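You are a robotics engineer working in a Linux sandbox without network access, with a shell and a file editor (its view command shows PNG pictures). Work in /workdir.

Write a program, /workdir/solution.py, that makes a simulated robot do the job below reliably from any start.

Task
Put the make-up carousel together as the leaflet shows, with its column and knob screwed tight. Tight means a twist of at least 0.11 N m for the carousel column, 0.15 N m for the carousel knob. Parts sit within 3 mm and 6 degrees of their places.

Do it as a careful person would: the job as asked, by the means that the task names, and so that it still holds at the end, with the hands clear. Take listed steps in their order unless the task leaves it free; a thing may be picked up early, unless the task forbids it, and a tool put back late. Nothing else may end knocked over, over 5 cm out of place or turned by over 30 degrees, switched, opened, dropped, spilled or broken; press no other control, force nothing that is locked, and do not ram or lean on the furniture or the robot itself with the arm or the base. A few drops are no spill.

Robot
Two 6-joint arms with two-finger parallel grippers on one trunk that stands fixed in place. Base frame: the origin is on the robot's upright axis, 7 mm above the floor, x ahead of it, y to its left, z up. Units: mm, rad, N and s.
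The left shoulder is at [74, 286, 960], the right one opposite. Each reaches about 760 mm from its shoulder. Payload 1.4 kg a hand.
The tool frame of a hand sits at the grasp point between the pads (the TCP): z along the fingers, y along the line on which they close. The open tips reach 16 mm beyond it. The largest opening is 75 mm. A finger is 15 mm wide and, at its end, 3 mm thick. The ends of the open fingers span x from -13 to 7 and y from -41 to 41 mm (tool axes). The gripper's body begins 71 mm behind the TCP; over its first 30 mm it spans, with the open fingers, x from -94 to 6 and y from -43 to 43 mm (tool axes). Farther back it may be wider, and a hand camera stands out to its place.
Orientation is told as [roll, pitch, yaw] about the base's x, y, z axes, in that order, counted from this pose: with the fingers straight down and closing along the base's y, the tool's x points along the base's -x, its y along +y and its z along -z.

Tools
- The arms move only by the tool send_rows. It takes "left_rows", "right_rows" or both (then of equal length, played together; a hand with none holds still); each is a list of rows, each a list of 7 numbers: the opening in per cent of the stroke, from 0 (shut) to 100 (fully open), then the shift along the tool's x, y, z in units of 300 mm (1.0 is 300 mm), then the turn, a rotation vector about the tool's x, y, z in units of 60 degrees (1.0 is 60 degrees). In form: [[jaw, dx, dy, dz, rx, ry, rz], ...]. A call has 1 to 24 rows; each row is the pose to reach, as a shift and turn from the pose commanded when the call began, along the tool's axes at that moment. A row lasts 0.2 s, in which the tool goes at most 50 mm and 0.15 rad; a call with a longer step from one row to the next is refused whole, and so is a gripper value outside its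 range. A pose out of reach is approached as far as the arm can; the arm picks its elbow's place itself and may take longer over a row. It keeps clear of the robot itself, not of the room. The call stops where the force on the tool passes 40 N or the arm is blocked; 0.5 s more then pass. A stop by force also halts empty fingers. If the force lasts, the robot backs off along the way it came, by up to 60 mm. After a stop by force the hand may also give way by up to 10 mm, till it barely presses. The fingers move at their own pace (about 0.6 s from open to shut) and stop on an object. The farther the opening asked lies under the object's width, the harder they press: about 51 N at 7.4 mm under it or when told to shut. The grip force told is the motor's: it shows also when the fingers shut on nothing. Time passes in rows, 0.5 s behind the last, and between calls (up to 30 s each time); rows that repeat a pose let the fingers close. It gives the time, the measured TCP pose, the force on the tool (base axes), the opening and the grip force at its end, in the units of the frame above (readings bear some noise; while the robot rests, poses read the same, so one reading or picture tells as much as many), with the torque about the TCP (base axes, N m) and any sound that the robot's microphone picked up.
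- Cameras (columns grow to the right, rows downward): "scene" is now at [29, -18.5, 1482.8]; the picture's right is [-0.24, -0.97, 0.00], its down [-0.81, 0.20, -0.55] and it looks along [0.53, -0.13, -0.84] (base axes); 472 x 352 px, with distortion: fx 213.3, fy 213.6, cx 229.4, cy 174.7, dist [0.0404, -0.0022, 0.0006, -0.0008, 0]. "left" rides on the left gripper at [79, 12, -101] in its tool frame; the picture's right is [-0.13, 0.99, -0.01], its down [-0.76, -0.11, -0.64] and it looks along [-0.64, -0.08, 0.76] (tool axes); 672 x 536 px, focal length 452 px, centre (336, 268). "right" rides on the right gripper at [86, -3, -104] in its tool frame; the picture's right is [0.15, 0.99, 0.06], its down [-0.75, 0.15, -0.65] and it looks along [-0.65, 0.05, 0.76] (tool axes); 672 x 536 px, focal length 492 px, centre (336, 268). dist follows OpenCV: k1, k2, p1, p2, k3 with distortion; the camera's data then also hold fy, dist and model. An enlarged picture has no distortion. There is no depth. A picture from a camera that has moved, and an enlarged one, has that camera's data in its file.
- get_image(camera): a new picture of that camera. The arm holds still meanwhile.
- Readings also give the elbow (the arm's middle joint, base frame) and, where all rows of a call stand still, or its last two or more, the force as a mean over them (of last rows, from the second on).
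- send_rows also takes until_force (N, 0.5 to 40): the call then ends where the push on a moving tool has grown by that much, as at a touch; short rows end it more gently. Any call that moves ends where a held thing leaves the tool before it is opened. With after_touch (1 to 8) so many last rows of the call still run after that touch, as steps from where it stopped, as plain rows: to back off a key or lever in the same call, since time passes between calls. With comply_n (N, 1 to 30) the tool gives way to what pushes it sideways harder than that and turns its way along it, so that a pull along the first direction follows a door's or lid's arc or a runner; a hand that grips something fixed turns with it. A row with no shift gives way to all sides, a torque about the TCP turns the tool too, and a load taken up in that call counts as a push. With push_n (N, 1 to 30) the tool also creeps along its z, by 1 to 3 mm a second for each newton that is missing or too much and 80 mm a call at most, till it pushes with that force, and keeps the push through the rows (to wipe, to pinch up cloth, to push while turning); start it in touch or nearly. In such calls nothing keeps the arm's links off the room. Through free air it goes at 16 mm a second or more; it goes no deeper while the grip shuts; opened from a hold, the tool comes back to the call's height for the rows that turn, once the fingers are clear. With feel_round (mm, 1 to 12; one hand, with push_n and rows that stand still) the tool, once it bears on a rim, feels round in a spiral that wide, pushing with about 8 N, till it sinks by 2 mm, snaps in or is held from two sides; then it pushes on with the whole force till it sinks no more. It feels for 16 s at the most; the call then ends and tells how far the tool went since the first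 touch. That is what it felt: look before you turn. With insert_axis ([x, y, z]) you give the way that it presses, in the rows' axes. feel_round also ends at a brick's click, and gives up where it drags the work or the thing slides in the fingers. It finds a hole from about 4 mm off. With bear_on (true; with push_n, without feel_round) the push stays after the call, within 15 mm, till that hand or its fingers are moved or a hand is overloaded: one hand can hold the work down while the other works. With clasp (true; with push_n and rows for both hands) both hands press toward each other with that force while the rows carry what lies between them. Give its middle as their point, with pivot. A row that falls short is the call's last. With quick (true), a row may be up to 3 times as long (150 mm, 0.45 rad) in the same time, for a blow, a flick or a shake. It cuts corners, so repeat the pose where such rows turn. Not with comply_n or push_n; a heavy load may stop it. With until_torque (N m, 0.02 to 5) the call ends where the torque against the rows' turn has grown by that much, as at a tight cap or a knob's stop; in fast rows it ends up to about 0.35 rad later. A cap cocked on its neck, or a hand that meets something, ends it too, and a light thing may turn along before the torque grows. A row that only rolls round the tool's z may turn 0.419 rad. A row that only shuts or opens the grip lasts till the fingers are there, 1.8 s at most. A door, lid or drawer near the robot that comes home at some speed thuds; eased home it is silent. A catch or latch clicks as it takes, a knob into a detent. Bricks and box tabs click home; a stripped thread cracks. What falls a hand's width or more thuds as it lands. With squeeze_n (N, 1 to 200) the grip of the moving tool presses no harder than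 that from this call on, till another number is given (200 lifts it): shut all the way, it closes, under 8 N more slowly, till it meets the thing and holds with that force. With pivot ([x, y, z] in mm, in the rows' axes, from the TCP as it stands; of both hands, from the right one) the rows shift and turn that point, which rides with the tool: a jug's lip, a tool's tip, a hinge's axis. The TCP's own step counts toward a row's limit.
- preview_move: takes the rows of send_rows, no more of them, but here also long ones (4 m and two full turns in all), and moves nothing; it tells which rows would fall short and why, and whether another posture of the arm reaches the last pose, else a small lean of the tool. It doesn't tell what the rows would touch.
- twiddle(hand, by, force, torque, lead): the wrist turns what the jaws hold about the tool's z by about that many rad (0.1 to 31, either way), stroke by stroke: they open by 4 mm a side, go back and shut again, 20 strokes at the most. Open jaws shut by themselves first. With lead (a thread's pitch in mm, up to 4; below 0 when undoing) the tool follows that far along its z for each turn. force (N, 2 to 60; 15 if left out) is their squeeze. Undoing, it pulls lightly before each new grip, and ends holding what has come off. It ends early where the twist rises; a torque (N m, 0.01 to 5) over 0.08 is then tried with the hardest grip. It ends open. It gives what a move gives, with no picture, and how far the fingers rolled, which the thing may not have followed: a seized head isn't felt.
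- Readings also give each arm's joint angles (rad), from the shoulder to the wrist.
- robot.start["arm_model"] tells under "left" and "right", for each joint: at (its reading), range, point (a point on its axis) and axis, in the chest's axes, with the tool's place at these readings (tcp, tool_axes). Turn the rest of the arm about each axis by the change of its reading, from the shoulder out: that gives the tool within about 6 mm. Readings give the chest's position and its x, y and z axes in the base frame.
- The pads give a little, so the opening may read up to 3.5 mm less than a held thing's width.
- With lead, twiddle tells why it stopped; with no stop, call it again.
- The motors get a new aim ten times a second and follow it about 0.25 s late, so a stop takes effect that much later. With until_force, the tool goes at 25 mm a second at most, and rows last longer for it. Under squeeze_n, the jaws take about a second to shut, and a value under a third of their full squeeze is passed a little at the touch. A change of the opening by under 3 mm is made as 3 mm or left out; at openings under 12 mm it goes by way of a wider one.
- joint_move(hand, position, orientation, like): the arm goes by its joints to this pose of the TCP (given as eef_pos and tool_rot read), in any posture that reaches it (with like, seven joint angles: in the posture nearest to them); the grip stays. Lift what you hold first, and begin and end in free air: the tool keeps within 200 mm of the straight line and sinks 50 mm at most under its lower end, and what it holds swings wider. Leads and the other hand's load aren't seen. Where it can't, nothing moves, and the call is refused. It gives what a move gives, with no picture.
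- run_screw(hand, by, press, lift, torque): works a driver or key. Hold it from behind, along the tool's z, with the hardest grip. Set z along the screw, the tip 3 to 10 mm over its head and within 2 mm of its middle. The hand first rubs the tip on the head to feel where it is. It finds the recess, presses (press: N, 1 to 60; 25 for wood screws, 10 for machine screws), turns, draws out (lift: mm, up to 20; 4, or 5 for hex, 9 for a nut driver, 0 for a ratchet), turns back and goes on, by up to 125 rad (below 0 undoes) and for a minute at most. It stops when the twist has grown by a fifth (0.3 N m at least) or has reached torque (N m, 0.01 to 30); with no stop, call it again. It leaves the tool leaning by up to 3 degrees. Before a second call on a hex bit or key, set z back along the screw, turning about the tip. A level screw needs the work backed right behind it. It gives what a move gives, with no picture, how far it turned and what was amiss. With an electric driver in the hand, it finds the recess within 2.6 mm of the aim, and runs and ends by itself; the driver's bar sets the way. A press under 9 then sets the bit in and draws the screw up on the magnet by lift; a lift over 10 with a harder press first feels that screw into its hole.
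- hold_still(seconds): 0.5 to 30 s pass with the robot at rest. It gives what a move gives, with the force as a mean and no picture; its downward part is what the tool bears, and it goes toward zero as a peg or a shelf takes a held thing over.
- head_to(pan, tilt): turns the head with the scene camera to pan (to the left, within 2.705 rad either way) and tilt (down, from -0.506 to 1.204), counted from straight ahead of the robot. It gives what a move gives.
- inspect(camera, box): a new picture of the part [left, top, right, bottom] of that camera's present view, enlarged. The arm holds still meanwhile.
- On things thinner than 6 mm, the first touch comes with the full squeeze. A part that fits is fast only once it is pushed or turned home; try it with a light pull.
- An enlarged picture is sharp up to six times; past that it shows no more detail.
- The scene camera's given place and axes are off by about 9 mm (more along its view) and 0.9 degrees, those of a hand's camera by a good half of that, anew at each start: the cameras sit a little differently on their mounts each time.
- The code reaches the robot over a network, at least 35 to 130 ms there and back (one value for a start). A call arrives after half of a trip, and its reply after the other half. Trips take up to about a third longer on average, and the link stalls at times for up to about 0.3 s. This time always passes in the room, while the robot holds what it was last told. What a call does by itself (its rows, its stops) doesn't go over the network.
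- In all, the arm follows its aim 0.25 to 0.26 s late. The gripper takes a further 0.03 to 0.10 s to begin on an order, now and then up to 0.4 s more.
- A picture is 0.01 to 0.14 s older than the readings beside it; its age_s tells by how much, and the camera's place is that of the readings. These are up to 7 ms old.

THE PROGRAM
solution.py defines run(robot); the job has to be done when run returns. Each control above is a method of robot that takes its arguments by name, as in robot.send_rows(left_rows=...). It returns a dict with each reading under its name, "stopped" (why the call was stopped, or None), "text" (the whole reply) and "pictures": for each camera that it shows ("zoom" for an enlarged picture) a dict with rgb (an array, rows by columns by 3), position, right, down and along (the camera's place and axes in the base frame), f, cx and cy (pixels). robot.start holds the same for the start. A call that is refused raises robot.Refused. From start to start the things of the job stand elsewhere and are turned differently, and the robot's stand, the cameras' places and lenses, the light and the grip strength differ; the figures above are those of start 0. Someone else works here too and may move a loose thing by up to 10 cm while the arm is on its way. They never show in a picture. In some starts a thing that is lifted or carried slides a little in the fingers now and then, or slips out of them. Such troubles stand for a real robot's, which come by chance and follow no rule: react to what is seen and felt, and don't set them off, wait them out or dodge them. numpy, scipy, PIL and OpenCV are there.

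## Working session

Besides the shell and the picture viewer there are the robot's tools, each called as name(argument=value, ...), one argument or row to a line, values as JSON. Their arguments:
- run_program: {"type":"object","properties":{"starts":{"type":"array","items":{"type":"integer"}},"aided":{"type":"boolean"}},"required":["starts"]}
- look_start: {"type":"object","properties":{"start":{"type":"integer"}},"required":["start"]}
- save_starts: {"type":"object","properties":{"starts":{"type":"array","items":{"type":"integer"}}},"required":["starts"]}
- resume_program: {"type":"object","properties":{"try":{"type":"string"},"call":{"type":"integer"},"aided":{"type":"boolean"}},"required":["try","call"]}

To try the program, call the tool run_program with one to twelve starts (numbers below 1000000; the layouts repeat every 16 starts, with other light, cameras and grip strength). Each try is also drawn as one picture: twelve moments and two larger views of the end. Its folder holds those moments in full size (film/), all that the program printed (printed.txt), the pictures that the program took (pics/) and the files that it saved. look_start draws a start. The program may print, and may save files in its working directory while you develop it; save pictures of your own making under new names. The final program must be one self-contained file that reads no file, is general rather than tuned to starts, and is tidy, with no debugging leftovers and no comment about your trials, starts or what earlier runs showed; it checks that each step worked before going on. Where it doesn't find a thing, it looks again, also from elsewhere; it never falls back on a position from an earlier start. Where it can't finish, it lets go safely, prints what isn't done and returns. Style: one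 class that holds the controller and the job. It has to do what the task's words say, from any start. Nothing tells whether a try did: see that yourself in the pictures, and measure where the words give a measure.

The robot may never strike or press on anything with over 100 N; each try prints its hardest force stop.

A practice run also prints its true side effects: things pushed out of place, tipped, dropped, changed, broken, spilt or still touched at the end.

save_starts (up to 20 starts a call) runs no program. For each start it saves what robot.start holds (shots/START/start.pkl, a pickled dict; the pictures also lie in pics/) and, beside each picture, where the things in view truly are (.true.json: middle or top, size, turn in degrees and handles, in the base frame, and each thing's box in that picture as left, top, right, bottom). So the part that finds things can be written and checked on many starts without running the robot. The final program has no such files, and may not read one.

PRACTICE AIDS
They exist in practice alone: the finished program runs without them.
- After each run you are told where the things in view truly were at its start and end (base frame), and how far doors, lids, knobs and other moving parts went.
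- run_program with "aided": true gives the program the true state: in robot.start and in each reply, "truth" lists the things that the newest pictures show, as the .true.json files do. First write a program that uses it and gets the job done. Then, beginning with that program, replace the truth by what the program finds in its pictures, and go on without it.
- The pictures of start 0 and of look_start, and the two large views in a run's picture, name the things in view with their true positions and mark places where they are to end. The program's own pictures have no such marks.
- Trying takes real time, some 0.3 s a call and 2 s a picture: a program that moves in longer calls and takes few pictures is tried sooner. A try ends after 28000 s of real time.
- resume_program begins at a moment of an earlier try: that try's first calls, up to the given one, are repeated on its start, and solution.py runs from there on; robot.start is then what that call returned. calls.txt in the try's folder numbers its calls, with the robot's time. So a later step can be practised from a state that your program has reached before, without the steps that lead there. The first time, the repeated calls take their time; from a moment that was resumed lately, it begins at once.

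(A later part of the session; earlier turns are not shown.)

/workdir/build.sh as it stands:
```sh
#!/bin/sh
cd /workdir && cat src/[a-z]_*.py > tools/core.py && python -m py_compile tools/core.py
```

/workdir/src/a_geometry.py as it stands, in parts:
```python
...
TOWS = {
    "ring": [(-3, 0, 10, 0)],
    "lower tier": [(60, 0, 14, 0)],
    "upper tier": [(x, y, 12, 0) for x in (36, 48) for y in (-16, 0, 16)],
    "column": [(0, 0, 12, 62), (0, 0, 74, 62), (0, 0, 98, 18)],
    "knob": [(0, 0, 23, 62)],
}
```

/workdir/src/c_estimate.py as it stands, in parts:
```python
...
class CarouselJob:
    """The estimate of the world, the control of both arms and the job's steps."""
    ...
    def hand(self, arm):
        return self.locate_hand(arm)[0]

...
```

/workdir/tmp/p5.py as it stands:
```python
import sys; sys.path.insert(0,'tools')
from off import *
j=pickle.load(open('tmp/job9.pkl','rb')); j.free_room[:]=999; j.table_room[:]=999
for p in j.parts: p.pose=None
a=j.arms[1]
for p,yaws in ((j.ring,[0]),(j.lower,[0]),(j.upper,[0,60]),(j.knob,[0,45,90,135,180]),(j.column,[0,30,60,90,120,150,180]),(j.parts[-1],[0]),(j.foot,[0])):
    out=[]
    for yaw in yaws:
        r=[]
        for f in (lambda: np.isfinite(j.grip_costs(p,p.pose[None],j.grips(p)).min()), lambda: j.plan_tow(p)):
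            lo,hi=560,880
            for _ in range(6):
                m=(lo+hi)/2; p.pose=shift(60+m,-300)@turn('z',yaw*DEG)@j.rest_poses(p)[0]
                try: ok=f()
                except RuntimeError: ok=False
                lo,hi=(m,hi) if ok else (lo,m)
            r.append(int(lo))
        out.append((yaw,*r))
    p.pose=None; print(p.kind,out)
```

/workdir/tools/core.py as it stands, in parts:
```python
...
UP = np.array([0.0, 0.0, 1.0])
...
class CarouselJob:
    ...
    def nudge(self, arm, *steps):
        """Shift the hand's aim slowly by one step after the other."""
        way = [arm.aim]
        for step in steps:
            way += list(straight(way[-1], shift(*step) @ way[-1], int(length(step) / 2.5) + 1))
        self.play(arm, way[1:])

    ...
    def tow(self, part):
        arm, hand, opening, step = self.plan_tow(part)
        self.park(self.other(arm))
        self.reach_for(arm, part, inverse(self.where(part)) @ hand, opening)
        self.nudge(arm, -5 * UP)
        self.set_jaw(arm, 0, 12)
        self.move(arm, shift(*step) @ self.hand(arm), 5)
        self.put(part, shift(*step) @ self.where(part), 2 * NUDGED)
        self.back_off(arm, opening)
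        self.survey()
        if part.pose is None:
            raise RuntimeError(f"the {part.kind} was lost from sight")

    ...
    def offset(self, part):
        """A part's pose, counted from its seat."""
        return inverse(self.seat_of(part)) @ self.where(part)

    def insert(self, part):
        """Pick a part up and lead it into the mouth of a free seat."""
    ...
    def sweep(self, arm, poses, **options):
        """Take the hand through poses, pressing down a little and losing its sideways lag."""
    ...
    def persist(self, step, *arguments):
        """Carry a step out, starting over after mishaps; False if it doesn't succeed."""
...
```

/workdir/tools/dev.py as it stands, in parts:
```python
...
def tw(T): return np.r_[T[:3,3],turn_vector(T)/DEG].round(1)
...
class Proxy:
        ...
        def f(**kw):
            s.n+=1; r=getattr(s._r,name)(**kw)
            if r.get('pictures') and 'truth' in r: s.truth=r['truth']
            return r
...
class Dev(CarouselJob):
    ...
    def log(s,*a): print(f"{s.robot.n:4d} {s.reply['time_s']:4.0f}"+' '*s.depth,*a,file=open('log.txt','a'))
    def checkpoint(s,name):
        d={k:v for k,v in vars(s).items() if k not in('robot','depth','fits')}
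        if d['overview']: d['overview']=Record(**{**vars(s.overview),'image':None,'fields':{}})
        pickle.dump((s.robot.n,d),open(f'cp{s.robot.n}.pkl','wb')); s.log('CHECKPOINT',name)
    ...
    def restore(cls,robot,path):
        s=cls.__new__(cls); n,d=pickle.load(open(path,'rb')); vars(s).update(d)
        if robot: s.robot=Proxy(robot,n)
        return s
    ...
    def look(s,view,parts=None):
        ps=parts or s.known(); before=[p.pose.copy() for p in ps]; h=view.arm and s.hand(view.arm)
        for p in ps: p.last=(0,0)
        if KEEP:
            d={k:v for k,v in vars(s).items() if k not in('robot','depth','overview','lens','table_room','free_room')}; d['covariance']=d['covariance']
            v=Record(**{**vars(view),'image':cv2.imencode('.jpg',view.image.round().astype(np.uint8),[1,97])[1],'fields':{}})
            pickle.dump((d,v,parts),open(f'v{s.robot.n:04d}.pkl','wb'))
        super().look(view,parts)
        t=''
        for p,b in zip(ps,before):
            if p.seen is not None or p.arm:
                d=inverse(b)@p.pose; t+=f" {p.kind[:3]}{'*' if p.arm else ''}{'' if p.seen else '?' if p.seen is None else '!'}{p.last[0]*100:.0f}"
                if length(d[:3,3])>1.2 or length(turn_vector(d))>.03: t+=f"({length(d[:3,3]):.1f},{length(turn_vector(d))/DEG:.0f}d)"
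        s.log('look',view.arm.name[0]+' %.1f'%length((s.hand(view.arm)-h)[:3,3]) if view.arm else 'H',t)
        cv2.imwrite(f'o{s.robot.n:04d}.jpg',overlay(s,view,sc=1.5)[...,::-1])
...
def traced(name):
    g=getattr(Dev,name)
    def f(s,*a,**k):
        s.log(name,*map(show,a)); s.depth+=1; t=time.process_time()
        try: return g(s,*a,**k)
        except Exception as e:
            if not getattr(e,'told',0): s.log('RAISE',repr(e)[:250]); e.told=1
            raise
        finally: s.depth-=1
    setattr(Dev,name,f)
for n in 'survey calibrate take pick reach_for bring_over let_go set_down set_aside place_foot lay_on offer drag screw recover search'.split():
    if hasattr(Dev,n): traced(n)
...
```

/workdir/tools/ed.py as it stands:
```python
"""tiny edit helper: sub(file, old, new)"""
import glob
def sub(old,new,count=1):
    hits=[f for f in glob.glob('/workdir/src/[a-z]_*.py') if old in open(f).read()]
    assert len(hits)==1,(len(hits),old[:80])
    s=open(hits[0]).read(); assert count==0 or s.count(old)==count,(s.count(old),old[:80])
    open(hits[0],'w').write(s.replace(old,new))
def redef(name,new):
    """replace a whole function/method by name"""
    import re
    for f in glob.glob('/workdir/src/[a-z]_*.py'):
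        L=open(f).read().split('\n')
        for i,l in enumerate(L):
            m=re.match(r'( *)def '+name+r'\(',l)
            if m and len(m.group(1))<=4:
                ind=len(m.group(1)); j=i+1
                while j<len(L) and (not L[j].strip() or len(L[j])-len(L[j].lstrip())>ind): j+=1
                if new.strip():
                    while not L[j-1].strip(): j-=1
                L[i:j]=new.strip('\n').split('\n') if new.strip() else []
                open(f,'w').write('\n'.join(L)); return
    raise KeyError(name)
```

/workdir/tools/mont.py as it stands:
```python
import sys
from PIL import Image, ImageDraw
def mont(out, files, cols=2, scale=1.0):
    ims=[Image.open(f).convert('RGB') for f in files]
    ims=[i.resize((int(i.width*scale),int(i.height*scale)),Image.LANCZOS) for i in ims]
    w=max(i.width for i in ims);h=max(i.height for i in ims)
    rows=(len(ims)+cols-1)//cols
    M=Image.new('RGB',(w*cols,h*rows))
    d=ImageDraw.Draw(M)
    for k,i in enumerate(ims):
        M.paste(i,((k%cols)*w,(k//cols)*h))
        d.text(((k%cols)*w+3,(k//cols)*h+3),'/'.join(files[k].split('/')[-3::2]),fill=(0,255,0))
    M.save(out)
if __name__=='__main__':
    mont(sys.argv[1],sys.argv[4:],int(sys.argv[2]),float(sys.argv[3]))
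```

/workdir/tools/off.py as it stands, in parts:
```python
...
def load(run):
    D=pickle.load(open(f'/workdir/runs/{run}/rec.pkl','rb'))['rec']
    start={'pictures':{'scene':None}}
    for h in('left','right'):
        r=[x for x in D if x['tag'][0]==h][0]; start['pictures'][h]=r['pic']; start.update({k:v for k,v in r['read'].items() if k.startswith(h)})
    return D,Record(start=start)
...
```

```bash
cd /workdir && python -c "
import pickle;s=pickle.load(open('shots/0/start.pkl','rb'));m=s['arm_model']['left'];print(m['range'] if 'range' in m else m)"; cat > tmp/e.py <<'E'
import sys; sys.path.insert(0,'tools')
from ed import *
sub('"ring": [(-3, 0, 10, 0)]','"ring": [(0, 0, 13, 0)]')
sub('[(0, 0, 12, 62), (0, 0, 74, 62), (0, 0, 98, 18)]','[(0, 0, 12, 62), (0, 0, 6, 42), (0, 0, 98, 18)]')
sub('"knob": [(0, 0, 23, 62)]','"knob": [(0, 0, 23, 62), (0, 0, 32, 36), (0, 0, 5, 33), (0, 0, 13, 25)]')
E
python tmp/e.py; ./build.sh; python tmp/p5.py
```

```text
[[-2.58309, 3.01942], [-1.53589, 2.05949], [0.0, 0.0], [0.03491, 3.05433], [-1.53589, 1.53589], [0.03491, 3.10669], [-2.05949, 2.05949]]
ring [(0, 690, 750)]
lower tier [(0, 665, 755)]
upper tier [(0, 710, 770), (60, 710, 770)]
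knob [(0, 680, 725), (45, 635, 720), (90, 590, 700), (135, 645, 710), (180, 700, 720)]
column [(0, 720, 760), (30, 720, 755), (60, 665, 735), (90, 595, 755), (120, 660, 775), (150, 720, 790), (180, 715, 800)]
cup [(0, 720, 560)]
foot [(0, 690, 560)]
```

```bash
cd /workdir && python - <<'E'
import sys; sys.path.insert(0,'tools')
from ed import *
sub('self.nudge(arm, -5 * UP)','self.nudge(arm, -8 * UP)')
s=open('tools/dev.py').read()
s=s[:s.index("for n in 'survey calibrate")]+'''for n in 'survey calibrate take pick reach_for bring_over let_go set_down set_aside place_foot lay_on tow screw recover search wiggle check_seat run_down'.split():
    if hasattr(Dev,n): traced(n)
def _off(s,part):
    r=CarouselJob.offset(s,part)
    if sys._getframe(1).f_code.co_name in('insert','lay_on','sits'): s.log('offset',sys._getframe(1).f_code.co_name,tw(r))
    return r
Dev.offset=_off
def _sweep(s,arm,poses,**k):
    CarouselJob.sweep(s,arm,poses,**k); s.log('sweep',len(poses),s.reply[arm.name+'_wrist_torque'][2],s.reply[arm.name+'_grip_force'],(s.hand(arm)-poses[-1])[:3,3].round(),s.reply['stopped'] or '')
Dev.sweep=_sweep
def _persist(s,step,*a):
    r=CarouselJob.persist(s,step,*a); s.checkpoint('%s %s %s cpu %.0f'%(step.__name__,a,r,time.process_time())); return r
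Dev.persist=_persist
def main(robot,cp=None):
    s=Dev.restore(robot,cp) if cp else Dev(Proxy(robot))
    core.print=lambda *a: s.log('PRINT',*a)
    try: s.run()
    except Exception: s.log('CRASH',traceback.format_exc())
'''
s=s.replace("    setattr(Dev,name,f)","    f.__name__=name; setattr(Dev,name,f)")
s=s.replace("'table_room','free_room')}; d['covariance']=d['covariance']","'table_room','free_room','holder')}; d['truth']=s.robot.truth")
open('tools/dev.py','w').write(s)
E
./build.sh; cat > solution.py <<'E'
import sys; sys.path.insert(0,'/workdir/tools')
from dev import *
def run(robot): main(robot)
E
cp solution.py tools/devsol.py
```

```text
(no output)
```

run_program(
  starts=[9,1,6,10,11,0],
  aided=true,
)

```text
start 9: the program ran to its end; ended at 433 s after 364 calls; force stops 0; side effects: none; picture: runs/017_start9/film.png
truly, at the start (base frame, mm): carousel foot middle [554.0, -35.0, 761.0], turned -35.0 degrees; ball ring middle [368.0, 106.0, 742.0], turned 3.0 degrees; lower carousel tier middle [605.0, 216.0, 761.0], turned -175.0 degrees; carousel divider middle [361.0, -284.0, 770.0], turned -144.0 degrees; carousel divider middle [373.0, -315.0, 770.0], turned -151.0 degrees; carousel divider middle [409.0, -350.0, 770.0], turned 23.0 degrees; carousel divider middle [423.0, -382.0, 770.0], turned -157.0 degrees; carousel divider middle [430.0, -406.0, 770.0], turned -151.0 degrees; carousel divider middle [465.0, -430.0, 770.0], turned -172.0 degrees; upper carousel tier middle [600.0, -339.0, 747.0], turned -133.0 degrees; brush cup middle [366.0, 206.0, 767.0], turned 61.0 degrees; brush cup middle [441.0, 151.0, 767.0], turned -61.0 degrees; brush cup middle [417.0, 275.0, 767.0], turned -47.0 degrees; carousel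 column middle [371.0, -120.0, 752.0], turned 143.0 degrees; carousel knob middle [379.0, -45.0, 751.0], turned -145.0 degrees; divider holder middle [416.0, -366.0, 748.0], turned -67.0 degrees
truly, at the end (base frame, mm): lower carousel tier middle [397.0, -112.0, 787.0], turned 106.0 degrees; carousel divider middle [413.0, -167.0, 792.0], turned 106.0 degrees; carousel divider middle [358.0, -153.0, 792.0], turned -134.0 degrees; carousel divider middle [343.0, -99.0, 792.0], turned -14.0 degrees; carousel divider middle [381.0, -56.0, 792.0], turned -74.0 degrees; carousel divider middle [452.0, -126.0, 792.0], turned 166.0 degrees; carousel divider middle [460.0, -405.0, 761.0], turned -160.0 degrees; upper carousel tier middle [600.0, -339.0, 747.0], turned -133.0 degrees; brush cup middle [366.0, 206.0, 767.0], turned 61.0 degrees; brush cup middle [441.0, 151.0, 767.0], turned -61.0 degrees; brush cup middle [417.0, 275.0, 767.0], turned -47.0 degrees; carousel column middle [565.0, -191.0, 752.0], turned 8.0 degrees; carousel knob middle [356.0, 27.0, 751.0], turned -55.0 degrees; boxed mascara middle [358.0, -578.0, 747.0], turned 52.0 degrees; bamboo tray middle [374.0, 670.0, 754.0], turned -48.0 degrees; pink gift box right front ear middle [358.0, -719.0, 738.0], turned to -0.0 degrees (shut 90.0, open 0.0)
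truly, parts that move: pink gift box right front ear turns from 90 (shut) to 0 (open) degrees: -0 at the start, -0 to -0 on the way, -0 at the end

start 1: the program ran to its end; ended at 992 s after 832 calls; force stops 0; side effects: none; picture: runs/017_start1/film.png
truly, at the start (base frame, mm): carousel foot middle [661.0, -243.0, 761.0], turned -126.0 degrees; ball ring middle [475.0, -212.0, 741.0], turned -7.0 degrees; lower carousel tier middle [736.0, -22.0, 761.0], turned -45.0 degrees; carousel divider middle [394.0, -397.0, 771.0], turned 18.0 degrees; carousel divider middle [405.0, -432.0, 771.0], turned 18.0 degrees; carousel divider middle [416.0, -466.0, 771.0], turned 18.0 degrees; carousel divider middle [424.0, -486.0, 771.0], turned -155.0 degrees; carousel divider middle [449.0, -547.0, 771.0], turned -167.0 degrees; carousel divider middle [461.0, -580.0, 771.0], turned -150.0 degrees; upper carousel tier middle [661.0, -488.0, 746.0], turned 175.0 degrees; brush cup middle [495.0, -18.0, 767.0], turned 115.0 degrees; brush cup middle [552.0, 4.0, 767.0], turned 70.0 degrees; brush cup middle [538.0, 95.0, 767.0], turned -62.0 degrees; carousel column middle [471.0, -89.0, 751.0], turned 121.0 degrees; carousel knob middle [582.0, 145.0, 750.0], turned 128.0 degrees; boxed mascara middle [401.0, -634.0, 746.0], turned -38.0 degrees
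truly, at the end (base frame, mm): carousel foot middle [491.0, -64.0, 761.0], turned -128.0 degrees; ball ring middle [491.0, -63.0, 756.0], turned -22.0 degrees; lower carousel tier middle [688.0, 51.0, 761.0], turned -40.0 degrees; carousel divider middle [394.0, -397.0, 771.0], turned 18.0 degrees; carousel divider middle [405.0, -432.0, 771.0], turned 18.0 degrees; carousel divider middle [416.0, -466.0, 771.0], turned 18.0 degrees; carousel divider middle [424.0, -486.0, 771.0], turned -155.0 degrees; carousel divider middle [449.0, -547.0, 771.0], turned -167.0 degrees; carousel divider middle [461.0, -580.0, 771.0], turned -150.0 degrees; upper carousel tier middle [661.0, -488.0, 746.0], turned 175.0 degrees; brush cup middle [426.0, -288.0, 767.0], turned 24.0 degrees; brush cup middle [490.0, 141.0, 767.0], turned 24.0 degrees; brush cup middle [538.0, 95.0, 767.0], turned -62.0 degrees; carousel column middle [517.0, -318.0, 751.0], turned 31.0 degrees; carousel knob middle [582.0, 145.0, 750.0], turned 128.0 degrees; boxed mascara middle [401.0, -634.0, 746.0], turned -38.0 degrees

start 6: the program ran to its end; ended at 426 s after 374 calls; force stops 1, the hardest at 65 N; side effects: none; picture: runs/017_start6/film.png
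truly, at the start (base frame, mm): carousel foot middle [530.0, -2.0, 757.0], turned -29.0 degrees; ball ring middle [728.0, 77.0, 737.0], turned 0.0 degrees; lower carousel tier middle [646.0, 286.0, 757.0], turned -75.0 degrees; carousel divider middle [468.0, -185.0, 767.0], turned 177.0 degrees; carousel divider middle [449.0, -221.0, 767.0], turned -178.0 degrees; carousel divider middle [441.0, -270.0, 767.0], turned 175.0 degrees; carousel divider middle [436.0, -293.0, 767.0], turned 178.0 degrees; carousel divider middle [430.0, -353.0, 767.0], turned 175.0 degrees; carousel divider middle [431.0, -380.0, 767.0], turned -5.0 degrees; upper carousel tier middle [741.0, -314.0, 742.0], turned 118.0 degrees; brush cup middle [452.0, 310.0, 763.0], turned 91.0 degrees; brush cup middle [470.0, 225.0, 763.0], turned 162.0 degrees; brush cup middle [397.0, 395.0, 763.0], turned 123.0 degrees; carousel column middle [653.0, -144.0, 747.0], turned -1.0 degrees; carousel knob middle [378.0, 122.0, 746.0], turned -45.0 degrees; pink gift box right front ear middle [439.0, -617.0, 732.0], turned to -0.0 degrees (shut 90.0, open 0.0)
truly, at the end (base frame, mm): carousel foot middle [659.0, -50.0, 757.0], turned -36.0 degrees; lower carousel tier middle [659.0, -51.0, 784.0], turned 155.0 degrees; carousel divider middle [468.0, -185.0, 767.0], turned 177.0 degrees; carousel divider middle [449.0, -221.0, 767.0], turned -178.0 degrees; carousel divider middle [441.0, -270.0, 767.0], turned 175.0 degrees; carousel divider middle [436.0, -293.0, 767.0], turned 178.0 degrees; carousel divider middle [430.0, -353.0, 767.0], turned 175.0 degrees; carousel divider middle [431.0, -380.0, 767.0], turned -5.0 degrees; upper carousel tier middle [741.0, -314.0, 742.0], turned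 118.0 degrees; brush cup middle [452.0, 310.0, 763.0], turned 91.0 degrees; brush cup middle [471.0, 227.0, 763.0], turned 162.0 degrees; brush cup middle [397.0, 395.0, 763.0], turned 123.0 degrees; carousel column middle [659.0, -223.0, 747.0], turned 94.0 degrees; carousel knob middle [454.0, 192.0, 746.0], turned 43.0 degrees; divider holder middle [439.0, -289.0, 743.0], turned -95.0 degrees; bamboo tray middle [367.0, 771.0, 747.0], turned -44.0 degrees
truly, parts that move: pink gift box right front ear turns from 90 (shut) to 0 (open) degrees: -0 at the start, -0 to -0 on the way, -0 at the end

start 10: the program ran to its end; ended at 1314 s after 1027 calls; force stops 1, the hardest at 56 N; side effects: spin fin on the floor; picture: runs/017_start10/film.png
truly, at the start (base frame, mm): carousel foot middle [555.0, 28.0, 760.0], turned -96.0 degrees; ball ring middle [380.0, 83.0, 742.0], turned 167.0 degrees; lower carousel tier middle [585.0, 235.0, 760.0], turned -76.0 degrees; carousel divider middle [536.0, -226.0, 769.0], turned 0.0 degrees; carousel divider middle [560.0, -244.0, 769.0], turned -167.0 degrees; carousel divider middle [516.0, -270.0, 769.0], turned -171.0 degrees; carousel divider middle [512.0, -317.0, 769.0], turned 1.0 degrees; carousel divider middle [520.0, -370.0, 769.0], turned -179.0 degrees; carousel divider middle [537.0, -390.0, 769.0], turned 0.0 degrees; upper carousel tier middle [778.0, -203.0, 747.0], turned -141.0 degrees; brush cup middle [406.0, 297.0, 766.0], turned 80.0 degrees; brush cup middle [385.0, 182.0, 766.0], turned -160.0 degrees; brush cup middle [552.0, 375.0, 766.0], turned 13.0 degrees; carousel column middle [550.0, -120.0, 752.0], turned -168.0 degrees; carousel knob middle [711.0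, 41.0, 750.0], turned -35.0 degrees; pink gift box right front ear middle [473.0, -641.0, 739.0], turned to -0.0 degrees (shut 90.0, open 0.0)
truly, at the end (base frame, mm): carousel foot middle [395.0, -34.0, 760.0], turned -150.0 degrees; ball ring middle [395.0, -33.0, 756.0], turned -102.0 degrees; lower carousel tier middle [395.0, -33.0, 784.0], turned 146.0 degrees; carousel divider middle [350.0, -2.0, 789.0], turned -34.0 degrees; carousel divider middle [444.0, -10.0, 789.0], turned -154.0 degrees; carousel divider middle [392.0, -87.0, 789.0], turned 86.0 degrees; carousel divider middle [347.0, -57.0, 789.0], turned 26.0 degrees; upper carousel tier middle [395.0, -33.0, 888.0], turned -52.0 degrees; brush cup middle [461.0, 350.0, 766.0], turned 111.0 degrees; brush cup middle [404.0, 395.0, 766.0], turned 53.0 degrees; brush cup middle [552.0, 375.0, 766.0], turned 13.0 degrees; carousel column middle [395.0, -33.0, 848.0], turned -145.0 degrees; carousel knob middle [393.0, 6.0, 896.0], turned 18.0 degrees; pink gift box right front ear middle [473.0, -641.0, 739.0], turned to -0.0 degrees (shut 90.0, open 0.0); pink gift box right side middle [480.0, -748.0, 739.0], turned to 0.0 degrees (shut 90.0, open 0.0)
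truly, parts that move: pink gift box right front ear turns from 90 (shut) to 0 (open) degrees: -0 at the start, -0 to -0 on the way, -0 at the end; pink gift box right side turns from 90 (shut) to 0 (open) degrees: 0 at the start, 0 to 0 on the way, 0 at the end

start 11: the program ran to its end; ended at 1639 s after 1178 calls; force stops 1, the hardest at 40 N; side effects: none; picture: runs/017_start11/film.png
truly, at the start (base frame, mm): carousel foot middle [638.0, -33.0, 766.0], turned -80.0 degrees; ball ring middle [470.0, -156.0, 747.0], turned 55.0 degrees; lower carousel tier middle [634.0, 237.0, 766.0], turned -110.0 degrees; carousel divider middle [491.0, -220.0, 775.0], turned 19.0 degrees; carousel divider middle [479.0, -271.0, 775.0], turned -168.0 degrees; carousel divider middle [508.0, -307.0, 775.0], turned -163.0 degrees; carousel divider middle [526.0, -320.0, 775.0], turned -161.0 degrees; carousel divider middle [534.0, -341.0, 775.0], turned -170.0 degrees; upper carousel tier middle [671.0, -259.0, 751.0], turned 154.0 degrees; brush cup middle [486.0, 287.0, 772.0], turned -33.0 degrees; brush cup middle [664.0, 89.0, 772.0], turned 175.0 degrees; brush cup middle [464.0, 97.0, 772.0], turned -39.0 degrees; carousel column middle [749.0, -47.0, 756.0], turned 64.0 degrees; carousel knob middle [472.0, -68.0, 755.0], turned 170.0 degrees; divider holder middle [520.0, -303.0, 752.0], turned -71.0 degrees; bamboo tray middle [432.0, 702.0, 758.0], turned -45.0 degrees
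truly, at the end (base frame, mm): lower carousel tier middle [493.0, -45.0, 792.0], turned 105.0 degrees; carousel divider middle [453.0, -85.0, 797.0], turned 45.0 degrees; carousel divider middle [438.0, -30.0, 797.0], turned 165.0 degrees; carousel divider middle [478.0, 11.0, 797.0], turned -75.0 degrees; carousel divider middle [508.0, -100.0, 797.0], turned -75.0 degrees; carousel divider middle [534.0, -5.0, 797.0], turned -135.0 degrees; upper carousel tier middle [494.0, -45.0, 904.0], turned -152.0 degrees; brush cup middle [486.0, 287.0, 772.0], turned -33.0 degrees; brush cup middle [664.0, 89.0, 772.0], turned 175.0 degrees; brush cup middle [464.0, 97.0, 772.0], turned -39.0 degrees; carousel column middle [493.0, -45.0, 861.0], turned 100.0 degrees; carousel knob middle [493.0, -45.0, 925.0], turned -78.0 degrees; bamboo tray middle [432.0, 702.0, 758.0], turned -45.0 degrees; boxed mascara middle [509.0, -579.0, 751.0], turned 41.0 degrees; pink gift box right front ear middle [485.0, -686.0, 742.0], turned to -0.0 degrees (shut 90.0, open 0.0)
truly, parts that move: pink gift box right front ear turns from 90 (shut) to 0 (open) degrees: -0 at the start, -0 to -0 on the way, -0 at the end; pink gift box inner wall turns from 90 (shut) to 0 (open) degrees: -0 at the start, -0 to -0 on the way, -0 at the end

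start 0: the program ran to its end; ended at 1014 s after 717 calls; force stops 0; side effects: none; picture: runs/017_start0/film.png
truly, at the start (base frame, mm): carousel foot middle [601.0, -100.0, 759.0], turned -175.0 degrees; ball ring middle [451.0, -197.0, 739.0], turned 116.0 degrees; lower carousel tier middle [639.0, 126.0, 759.0], turned 135.0 degrees; carousel divider middle [396.0, -267.0, 769.0], turned 165.0 degrees; carousel divider middle [401.0, -326.0, 769.0], turned 161.0 degrees; carousel divider middle [392.0, -351.0, 769.0], turned 167.0 degrees; carousel divider middle [390.0, -373.0, 769.0], turned 159.0 degrees; carousel divider middle [375.0, -421.0, 769.0], turned 167.0 degrees; carousel divider middle [368.0, -445.0, 769.0], turned 158.0 degrees; upper carousel tier middle [632.0, -409.0, 744.0], turned -130.0 degrees; brush cup middle [476.0, -48.0, 765.0], turned -19.0 degrees; brush cup middle [422.0, 77.0, 765.0], turned -4.0 degrees; brush cup middle [440.0, 255.0, 765.0], turned -122.0 degrees; carousel column middle [598.0, -259.0, 749.0], turned -162.0 degrees; carousel knob middle [423.0, 18.0, 748.0], turned 19.0 degrees; divider holder middle [388.0, -368.0, 745.0], turned -103.0 degrees
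truly, at the end (base frame, mm): carousel foot middle [429.0, -215.0, 759.0], turned 100.0 degrees; ball ring middle [429.0, -215.0, 754.0], turned 109.0 degrees; lower carousel tier middle [459.0, -100.0, 832.0], turned -72.0 degrees; carousel divider middle [394.0, 148.0, 735.0], turned 177.0 degrees; carousel divider middle [562.0, -63.0, 738.0], turned 112.0 degrees; carousel divider middle [480.0, 130.0, 735.0], turned -53.0 degrees; carousel divider middle [473.0, -36.0, 735.0], turned 158.0 degrees; carousel divider middle [611.0, -48.0, 739.0], turned -169.0 degrees; upper carousel tier middle [497.0, 9.0, 812.0], turned 173.0 degrees; brush cup middle [494.0, -406.0, 765.0], turned -34.0 degrees; brush cup middle [401.0, 214.0, 765.0], turned 12.0 degrees; brush cup middle [440.0, 255.0, 765.0], turned -122.0 degrees; carousel column middle [482.0, -34.0, 820.0], turned -24.0 degrees; carousel knob middle [506.0, 34.0, 807.0], turned 162.0 degrees; divider holder middle [377.0, -394.0, 745.0], turned -99.0 degrees; boxed mascara middle [450.0, -611.0, 743.0], turned -6.0 degrees
truly, parts that move: pink gift box right front ear turns from 90 (shut) to 0 (open) degrees: -0 at the start, -0 to -0 on the way, -0 at the end
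```

```bash
cd /workdir; cat > tools/sum.sh <<'E'
#!/bin/sh
for d in /workdir/runs/$1_start*; do echo "== ${d##*/} $(grep -c 'CHECKPOINT.*True' $d/log.txt) steps; $(grep CHECKP $d/log.txt | tail -1 | awk '{print $1" calls "$2" s cpu "$NF}')"; grep -E 'RAISE|Not done|CRASH|Error|VERDICT' $d/log.txt | sed 's/RuntimeError//; s/RAISE//; s/  */ /g' | cut -c1-${2:-110} | uniq -c -f3 | sed 's/^ *1 //; s/^ *//' ; done
E
chmod +x tools/sum.sh; tools/sum.sh 017
```

```text
== 017_start0 15 steps; 717 calls 1013 s cpu 51
629 924 ("the knob isn't where it should be")
5  646 943 ("the divider isn't where it should be")
717 1013 PRINT Not done: tightening the knob, fitting the cup, fitting the cup, fitting the cup
== 017_start1 4 steps; 832 calls 991 s cpu 57
6  257 349 ('no grip brings the lower tier to its place')
832 991 PRINT Not done: fitting the lower tier, fitting the divider, fitting the divider, fitting the divider
== 017_start10 15 steps; 1027 calls 1314 s cpu 74
2  317 432 ("the divider doesn't sit right")
4  578 794 ('the upper tier has moved')
816 1068 ('the left arm was stopped: stopped in row 16 (left hand): the force on the tool passed its limit at
829 1086 ('the left arm was stopped: stopped in row 2 (left hand): the arm was blocked; the commanded pose is
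872 1134 ("the knob isn't where it should be")
3  931 1202 ('the fingers missed the knob')
1027 1314 PRINT Not done: tightening the knob, fitting the cup, fitting the cup, fitting the cup
== 017_start11 15 steps; 1178 calls 1639 s cpu 70
319 408 ("the divider isn't where it should be")
467 598 ('the right arm was stopped: stopped in row 1 (right hand): the force on the tool passed its limit at
2  505 648 ('the right arm was stopped: stopped in row 1 (right hand): the held thing left the tool; the command
1081 1529 ("the knob doesn't get tight")
5 1098 1548 ("the divider isn't where it should be")
1178 1639 PRINT Not done: tightening the knob, fitting the cup, fitting the cup, fitting the cup
== 017_start6 4 steps; 374 calls 426 s cpu 31
73 104 ("the foot isn't where it should be")
219 278 ("the lower tier doesn't sit right")
244 300 ("the lower tier isn't where it should be")
245 303 ('the right arm was stopped: stopped in row 7 (right hand): the force on the tool passed its limit at
3  286 348 ('a lower tier is nowhere to be seen')
374 426 PRINT Not done: fitting the lower tier, fitting the divider, fitting the divider, fitting the divider
== 017_start9 10 steps; 364 calls 428 s cpu 26
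327 424 ("the divider isn't where it should be")
5  334 428 ('the divider is out of reach')
364 428 PRINT Not done: fitting the divider, fitting the column, tightening the column, fitting the upper tie
```

```bash
cd /workdir && for d in runs/017_*; do echo $d $(stat -c %y $d/o*.jpg | sort | sed -n '1p;$p' | cut -c12-19) $(ls $d/pics/*.png | wc -l); done; grep -v -E 'settled|sweep' runs/017_start0/log.txt | awk '$1>=380' | cut -c1-150 | head -90
```

```text
runs/017_start0 09:49:28 10:15:39 202
runs/017_start1 09:49:50 10:05:08 332
runs/017_start10 09:49:28 10:21:08 308
runs/017_start11 09:49:50 10:50:42 257
runs/017_start6 09:49:29 09:56:44 146
runs/017_start9 09:49:30 09:58:25 140
 386  546  offset insert [ 0.7 -1.6 10.6 -0.7 -0.   0.5]
 386  546  wiggle right 3
 387  552  offset insert [ 2.1 -0.2  6.1 -0.4 -0.6  0.6]
 387  552  offset lay_on [ 2.1 -0.2  6.1 -0.4 -0.6  0.6]
 388  553  offset lay_on [ 2.4 -0.6  4.7 -0.5 -0.7  0.5]
 388  553  let_go column [443.5 -94.7  70.4] [2,2,3,0.04,0.04,0.04] lower tier
 393  558   look r 0.4  low63 div!54 div58 div!61 div50 div54 div57 col76(1.9,0d) cup59
 393  558  check_seat column right 5
 393  558   offset sits [ 0.1 -0.   6.9 -0.  -0.3  0.1]
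 393  558 CHECKPOINT lay_on ('column',) True cpu 26
 393  558 screw column
 394  562  reach_for left divider [31.4 -0.  41.7] 20 40
 396  568   look l 1.0  div57 div76 div51 col63
 402  573   look l 0.6  div67 div71 div57 col74
 404  576  jaw 2.4 51.0
 404  576  run_down right column
 404  576   reach_for right column [-1.1 -1.1 95.4] 49.13 40
 407  583    look r 0.7  low61 div51 div45 div59 col56 cup50(0.1,5d) cup54
 409  584    look r 1.6  low59 div56 div51 div59 col58 cup55(9.5,3d) cup56
 413  590   jaw 30.7 30.6
 423  610   jaw 31.0 34.4
 433  631   jaw 30.2 33.8
 443  652   jaw 31.2 33.1
 455  675   jaw 30.2 30.6
 464  694   jaw 31.2 34.4
 473  715   jaw 31.2 30.8
 482  731   jaw 31.2 31.0
 489  745   jaw 31.2 30.6
 499  761   jaw 31.2 34.8
 507  776   jaw 31.2 34.5
 517  791  look r 0.6  low60 div65 div49 div49 col69 cup57
 517  791  check_seat column right
 517  791   offset sits [-0.4 -0.3  1.  -0.1  0.1  0. ]
 517  791 CHECKPOINT screw ('column',) True cpu 30
 517  791 lay_on upper tier
 517  791  take upper tier #2
 517  791   pick upper tier view #2
 517  791    reach_for right upper tier [-77.4  -3.4  24.3] 19.22
 519  794     look r 0.5  div!9 upp60 kno59
 524  799     look r 1.2  upp57 kno64
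 527  803    jaw 2.9 50.9
 529  805    look r 0.3  div!17 upp*56(3.0,2d) kno61
 529  805  bring_over upper tier #2 55.63
 531  808  look r 0.9  div48 upp*62 cup54(6.9,6d) cup60
 532  808  look H  upp*66
 535  811  look r 0.3  div51 upp*63 cup53 cup61
 536  811  look H  upp*?65
 539  815  offset insert [ 0.  -0.2 18.9  0.3 -0.  -0.2]
 539  815  offset lay_on [ 0.  -0.2 18.9  0.3 -0.  -0.2]
 540  818  offset lay_on [ 0.2 -0.1  0.9  1.  -0.1 -0.2]
 540  818  let_go upper tier [443.2 -93.4 155. ] [2,2,3,0.04,0.04,0.04] lower tier
 545  823   look r 0.4  upp60(1.7,0d) cup54 cup64
 545  823  check_seat upper tier right 0
 545  823   offset sits [ 0.2 -0.6  1.6  0.1  0.2 -0.1]
 545  823 CHECKPOINT lay_on ('upper tier',) True cpu 32
 545  823 lay_on knob
 545  823  take knob #1
 545  823   pick knob view #2
 545  823    reach_for right knob [-8.9  0.  33.6] 49.13
 547  827     look r 0.5  kno58
 550  830     look r 0.5  kno58 cup80(0.5,3d)
 554  835    jaw 27.6 24.6
 556  837    look r 0.2  div52 div49 kno*72
 556  837   set_down knob #1
 556  837    bring_over knob #1 65
 558  840    look r 0.8  kno*75 cup70
 561  845    let_go knob [ 489.6 -484.8   14.5] [2,2,0.10,0.00,0.00,0.03]
 566  850     look r 0.2  kno52(10.3,0d) cup55
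 566  850   pick knob view #2
 566  850    reach_for right knob [-5.8  0.  38.9] 49.13
 568  853     look r 0.7  kno69 cup54
 571  855     look r 0.8  kno68 cup60
 574  860    jaw 27.8 24.8
 576  862    look r 0.9  kno*?70 cup57
 576  862  bring_over knob #1 44.95
 578  867  look r 0.8  upp61 kno*?88 cup54
 579  867  look H  kno*74(2.0,1d)
 582  870  look r 0.4  upp56 kno*?87
 583  870  look H  kno*74
 588  876  offset insert [ 0.5 -0.5  9.4 -0.1 -0.3 -0.1]
 588  876  offset lay_on [ 0.5 -0.5  9.4 -0.1 -0.3 -0.1]
 589  877  offset lay_on [ 3.  -0.5  9.  -0.3 -1.5 -0.2]
 589  877  wiggle right 4
 590  883  let_go knob [443.4 -94.6 170.8] [2,2,3,0.04,0.04,0.04] lower tier
 595  888   look r 0.8  upp59 cup64
 595  888  check_seat knob right 5
 596  888   look H  div52 upp65 kno80(2.4,1d)
 596  888   offset sits [-0.2 -1.1  7.1  0.6 -0.3 -0.1]
 596  888 CHECKPOINT lay_on ('knob',) True cpu 36
 596  888 screw knob
```

View /workdir/runs/017_start0/film.png

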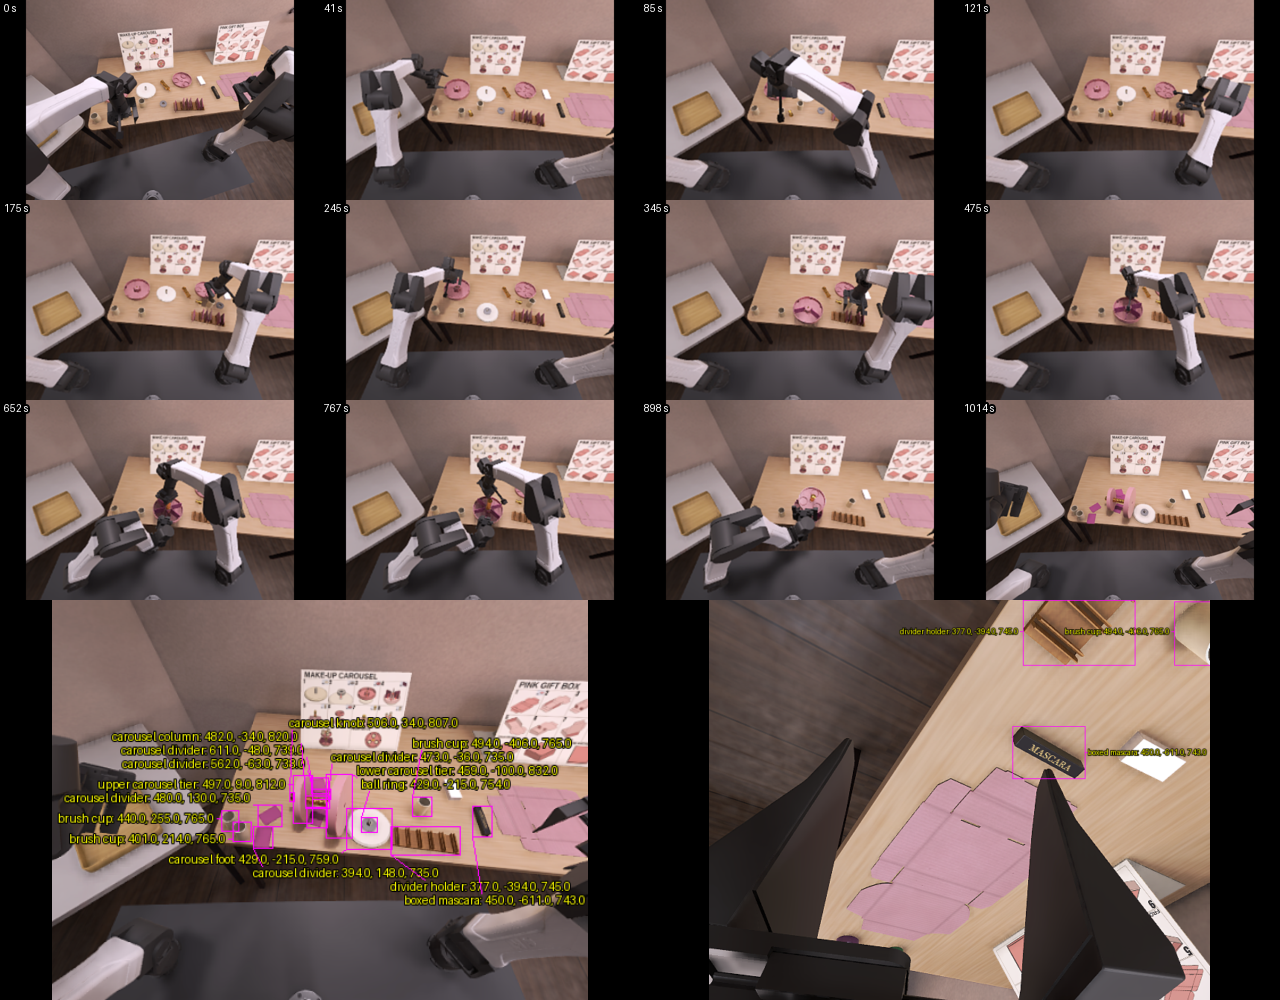

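```bash
cd /workdir && cat > tools/lg.sh <<'E'
#!/bin/sh
# lg.sh run start from to [exclude]
awk -v a=$3 -v b=$4 '$1>=a && $1<=b' /workdir/runs/$1_start$2/log.txt | grep -v -E "${5:-xxxx}" | sed -E 's/^ *([0-9]+) +[0-9]+ +/\1 /; s/  +/ /g; s/\[ /[/g; s/\[2,2,.*\]//; s/RuntimeError//' | cut -c1-130
E
chmod +x tools/lg.sh; tools/lg.sh 017 0 596 646; tools/lg.sh 017 0 410 512 | grep sweep | cut -d' ' -f3- | cut -c1-40| paste - - -; cat > tools/ov.sh <<'E'
#!/bin/bash
# ov.sh run start cols scale calls...
d=/workdir/runs/$1_start$2; c=$3; s=$4; shift 4; f=""; for n in "$@"; do f="$f $d/o$(printf %04d $n).jpg"; done; python /workdir/tools/mont.py /workdir/tmp/a.png $c $s $f
E
chmod +x tools/ov.sh
```

```text
596 look H div52 upp65 kno80(2.4,1d)
596 offset sits [-0.2 -1.1 7.1 0.6 -0.3 -0.1]
596 CHECKPOINT lay_on ('knob',) True cpu 36
596 screw knob
597 reach_for left divider [31.4 -0. 41.7] 20 40
599 look l 0.0 col!58
600 look H 
611 settled 10 [10.5 -22.2 59.5] 13.9d lag [-192. 496. 71.] room 0.45
612 look l 0.0 col!21
613 look H 
624 settled 10 [10.3 -21.8 76.6] 13.9d lag [13. 155. 133.] room 0.45
625 jaw 2.6 51.2
625 run_down right knob
625 reach_for right knob [-1.5 -0.4 40.9] 49.10 40
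628 look r 0.4 cup80
629 look H kno!6
629 RAISE ("the knob isn't where it should be")
629 PRINT Trouble: the knob isn't where it should be.
629 recover
632 survey
641 look H low!7 div!9 div!12 div!2 upp!8 kno!9 cup74 cup!9 cup64
641 screw knob
642 reach_for left divider [31.4 -0. 41.7] 20 40
645 look l 2.3 cup53
646 look H div!2
646 RAISE ("the divider isn't where it should be")
646 PRINT Trouble: the divider isn't where it should be.
646 recover
2 0.09 31.0 [-1. 1. -1.] 	28 0.12 10.9 [-0. -3. -3.] 	31 -0.08 0.0 [0. -0. -6.] 
2 0.06 34.0 [-0. -1. 4.] 	28 0.1 11.8 [-0. -0. 3.] 	31 -0.07 0.0 [0. -0. -5.] 
2 0.08 34.4 [-1. -0. 1.] 	28 0.05 12.3 [-0. -1. -0.] 	31 -0.07 0.0 [2. -2. -5.] 
2 0.07 33.0 [-0. 0. 3.] 	28 0.07 11.5 [-0. -0. 2.] 	31 -0.05 0.0 [0. -1. -6.] 
2 0.06 30.4 [0. 0. -0.] 	28 0.0 11.6 [-0. -1. -1.] 	31 -0.02 0.1 [-0. -1. -5.] 
2 0.1 34.3 [-0. 0. 0.] 	28 -0.01 10.3 [1. 5. -2.] 	31 -0.06 0.1 [-1. -1. -7.] 
2 0.35 28.4 [1. -1. 2.] 	28 -0.06 0.3 [17. 8. 4.] stopped in row 	15 -0.06 0.0 [-5. -2. -7.] 
2 0.33 27.5 [1. -1. 0.] 	28 -0.04 13.6 [15. 6. 3.] stopped in row	15 -0.09 0.1 [-6. -4. -7.] 
2 0.33 27.5 [-1. -0. -1.] 	28 0.01 0.3 [12. 7. 2.] stopped in row 1	15 -0.04 0.0 [-5. -4. -7.] 
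2 0.27 27.0 [-0. -1. -1.] 	28 -0.01 0.2 [14. 5. 0.] stopped in row 	15 -0.04 0.1 [-4. -5. -6.] 
2 0.38 30.3 [-0. -0. 2.] 		
```

```bash
cd /workdir && tools/ov.sh 017 0 3 0.55 599 600 612; sed -n '597,604p' runs/017_start0/calls.txt | cut -c1-200; tools/lg.sh 017 10 812 832
```

```text
597 892.5 s send_rows
598 898.2 s send_rows
599 898.3 s get_image
600 898.6 s inspect
601 900.8 s send_rows
602 901.9 s send_rows
603 902.7 s send_rows
604 903.5 s send_rows
815 look l 0.6 upp57 kno81(1.6,1d) cup65
815 check_seat knob left 5
815 offset sits [-0.6 0.6 6.3 0.1 0.8 1.2]
815 CHECKPOINT lay_on ('knob',) True cpu 57
815 screw knob
815 reach_for left divider [-29.2 0. 38.6] 20 40
816 RAISE ('the left arm was stopped: stopped in row 16 (left hand): the force on the tool passed its limit at 56 N (the readings 
816 PRINT Trouble: the left arm was stopped: stopped in row 16 (left hand): the force on the tool passed its limit at 56 N (the re
816 recover
816 survey
823 look H low!6 div!11 div!5 div!5 upp!9 kno!11 cup!11 cup!19 cup75
823 screw knob
823 reach_for left divider [-29.2 0. 38.6] 20 40
825 look l 0.0 col!7 upp!5
826 look H 
829 RAISE ('the left arm was stopped: stopped in row 2 (left hand): the arm was blocked; the commanded pose is now the measured on
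829 PRINT Trouble: the left arm was stopped: stopped in row 2 (left hand): the arm was blocked; the commanded pose is now the meas
829 recover
832 survey
```

View /workdir/tmp/a.png

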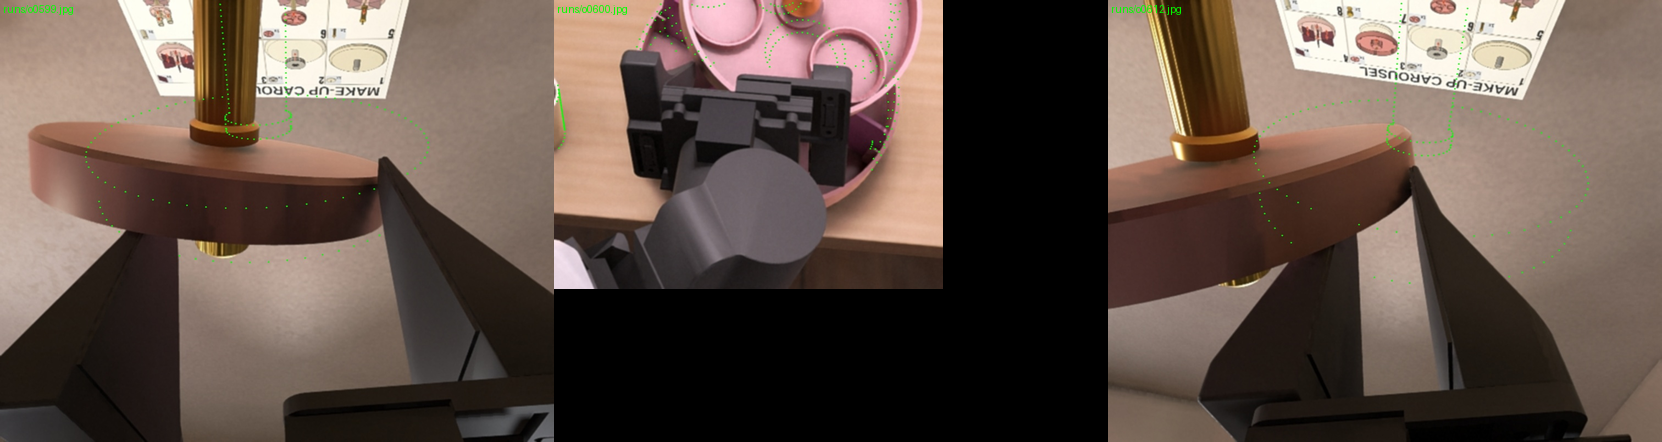

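```bash
cd /workdir && tools/lg.sh 017 9 296 336 'PRINT|settled'; tools/lg.sh 017 6 66 76;  tools/lg.sh 017 6 185 246 'PRINT'
```

```text
296 look r 0.4 low60 div49 div55 div52 div51 col61
296 check_seat divider right 0
296 offset sits [-0. -0.3 -0.4 -1. 0. 0.3]
296 CHECKPOINT lay_on ('divider',) True cpu 20
296 lay_on divider
296 take divider #2
296 pick divider view #2
296 reach_for right divider [-1.5 0. 45.9] 15.39
298 look r 0.9 div56 div68 col62 upp72
303 look r 0.7 div54 div65
307 jaw 2.5 19.9
309 look r 0.7 div*61 div!21 col70 upp69
309 bring_over divider #2 54.62
311 look r 0.2 low66 div55 div*52 div48 kno52 cup59
312 look H div*?89 low70
315 look r 0.4 low65 div54 div*52 div50 kno53 cup58
316 look H div*?83 low71
318 offset insert [0.4 0. 14.8 -0.3 0.3 0.4]
318 offset lay_on [0.4 0. 14.8 -0.3 0.3 0.4]
319 offset lay_on [0.3 -0.2 1.3 -0.3 0.3 0.4]
319 let_go divider [379.2 -56.2 30. ]  lower tier
324 look r 0.4 low61 div52 div52 div47 kno49
324 check_seat divider right 0
324 offset sits [0.3 0.2 -0.2 0.2 -0.2 0.5]
324 CHECKPOINT lay_on ('divider',) True cpu 22
324 lay_on divider
324 take divider #1
324 pick divider view #2
324 reach_for right divider [-3.2 0. 45.5] 15.39
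326 look r 0.4 div!25 col70 upp64
327 look H div!17
327 RAISE ("the divider isn't where it should be")
327 recover
327 survey
334 look H low69 div64 div72 div70 div75 div76 div!17 col62 upp70 kno64 cup71(1.4,2d) cup71 cup69
334 lay_on divider
334 take divider #1
334 tow divider
334 RAISE ('the divider is out of reach')
334 recover
334 survey
71 settled 10 [-304.8 0.5 -123.5] 8.7d lag [731. 609. 277.] room 0.70
72 look l 0.0 
73 look H foo!6
73 RAISE ("the foot isn't where it should be")
73 PRINT Trouble: the foot isn't where it should be.
73 recover
76 survey
186 look l 0.0 low*69
187 look H low*70
189 settled 1 [0.7 -0.7 2.2] 0.2d lag [-23. -16. 30.] room 0.36
190 look l 0.0 low*67
191 look H low*71
202 settled 10 [-1.8 -0.3 -2.5] 0.2d lag [-21. -14. 26.] room 0.43
203 offset insert [0.5 0.4 18.7 0.4 0.4 -0.2]
203 offset lay_on [0.5 0.4 18.7 0.4 0.4 -0.2]
204 offset lay_on [0. 0.5 0. 0.5 0.5 -0.1]
204 let_go lower tier [450.5 -11.4 26.4]  foot
209 look l 0.5 low70(5.0,0d) div73 div62 div69 div60 div54
209 check_seat lower tier left 0
209 offset sits [-4. 2.8 0.6 -0.2 -0. 0.3]
210 look H low71 col61
210 offset sits [-4.8 3.5 0.8 -0. 0.1 0.6]
212 look l 0.6 low73 col67
212 offset sits [-4.6 3.6 0.2 0.1 -0. 0.7]
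215 look l 0.8 low68 col69
215 offset sits [-4.6 3.7 0.5 -0.1 0.1 0.6]
217 look l 0.2 low68 col78 upp60
217 offset sits [-4.8 3.2 0.8 -0.1 -0. 0.5]
219 look H low75 col64
219 offset sits [-4.4 3.4 1.2 -0. -0. 0.5]
219 RAISE ("the lower tier doesn't sit right")
219 recover
219 survey
227 look H low73 div77 div76 div72 div62 div71 div70 col71 upp72 kno62 cup81 cup79 cup77
227 lay_on lower tier
227 take lower tier #4
227 pick lower tier view #2
227 reach_for right lower tier [4.2 2.4 28.3] 74.90
230 look r 0.8 low67 kno51 cup58 cup80
242 settled 10 [108.6 -95.7 -41.6] 6.7d lag [-525. 994. -55.] room -0.12
243 look r 0.8 low!12 col!10 cup72
244 look H low!5
244 RAISE ("the lower tier isn't where it should be")
244 recover
245 RAISE ('the right arm was stopped: stopped in row 7 (right hand): the force on the tool passed its limit at 65 N (the readings
245 recover
```

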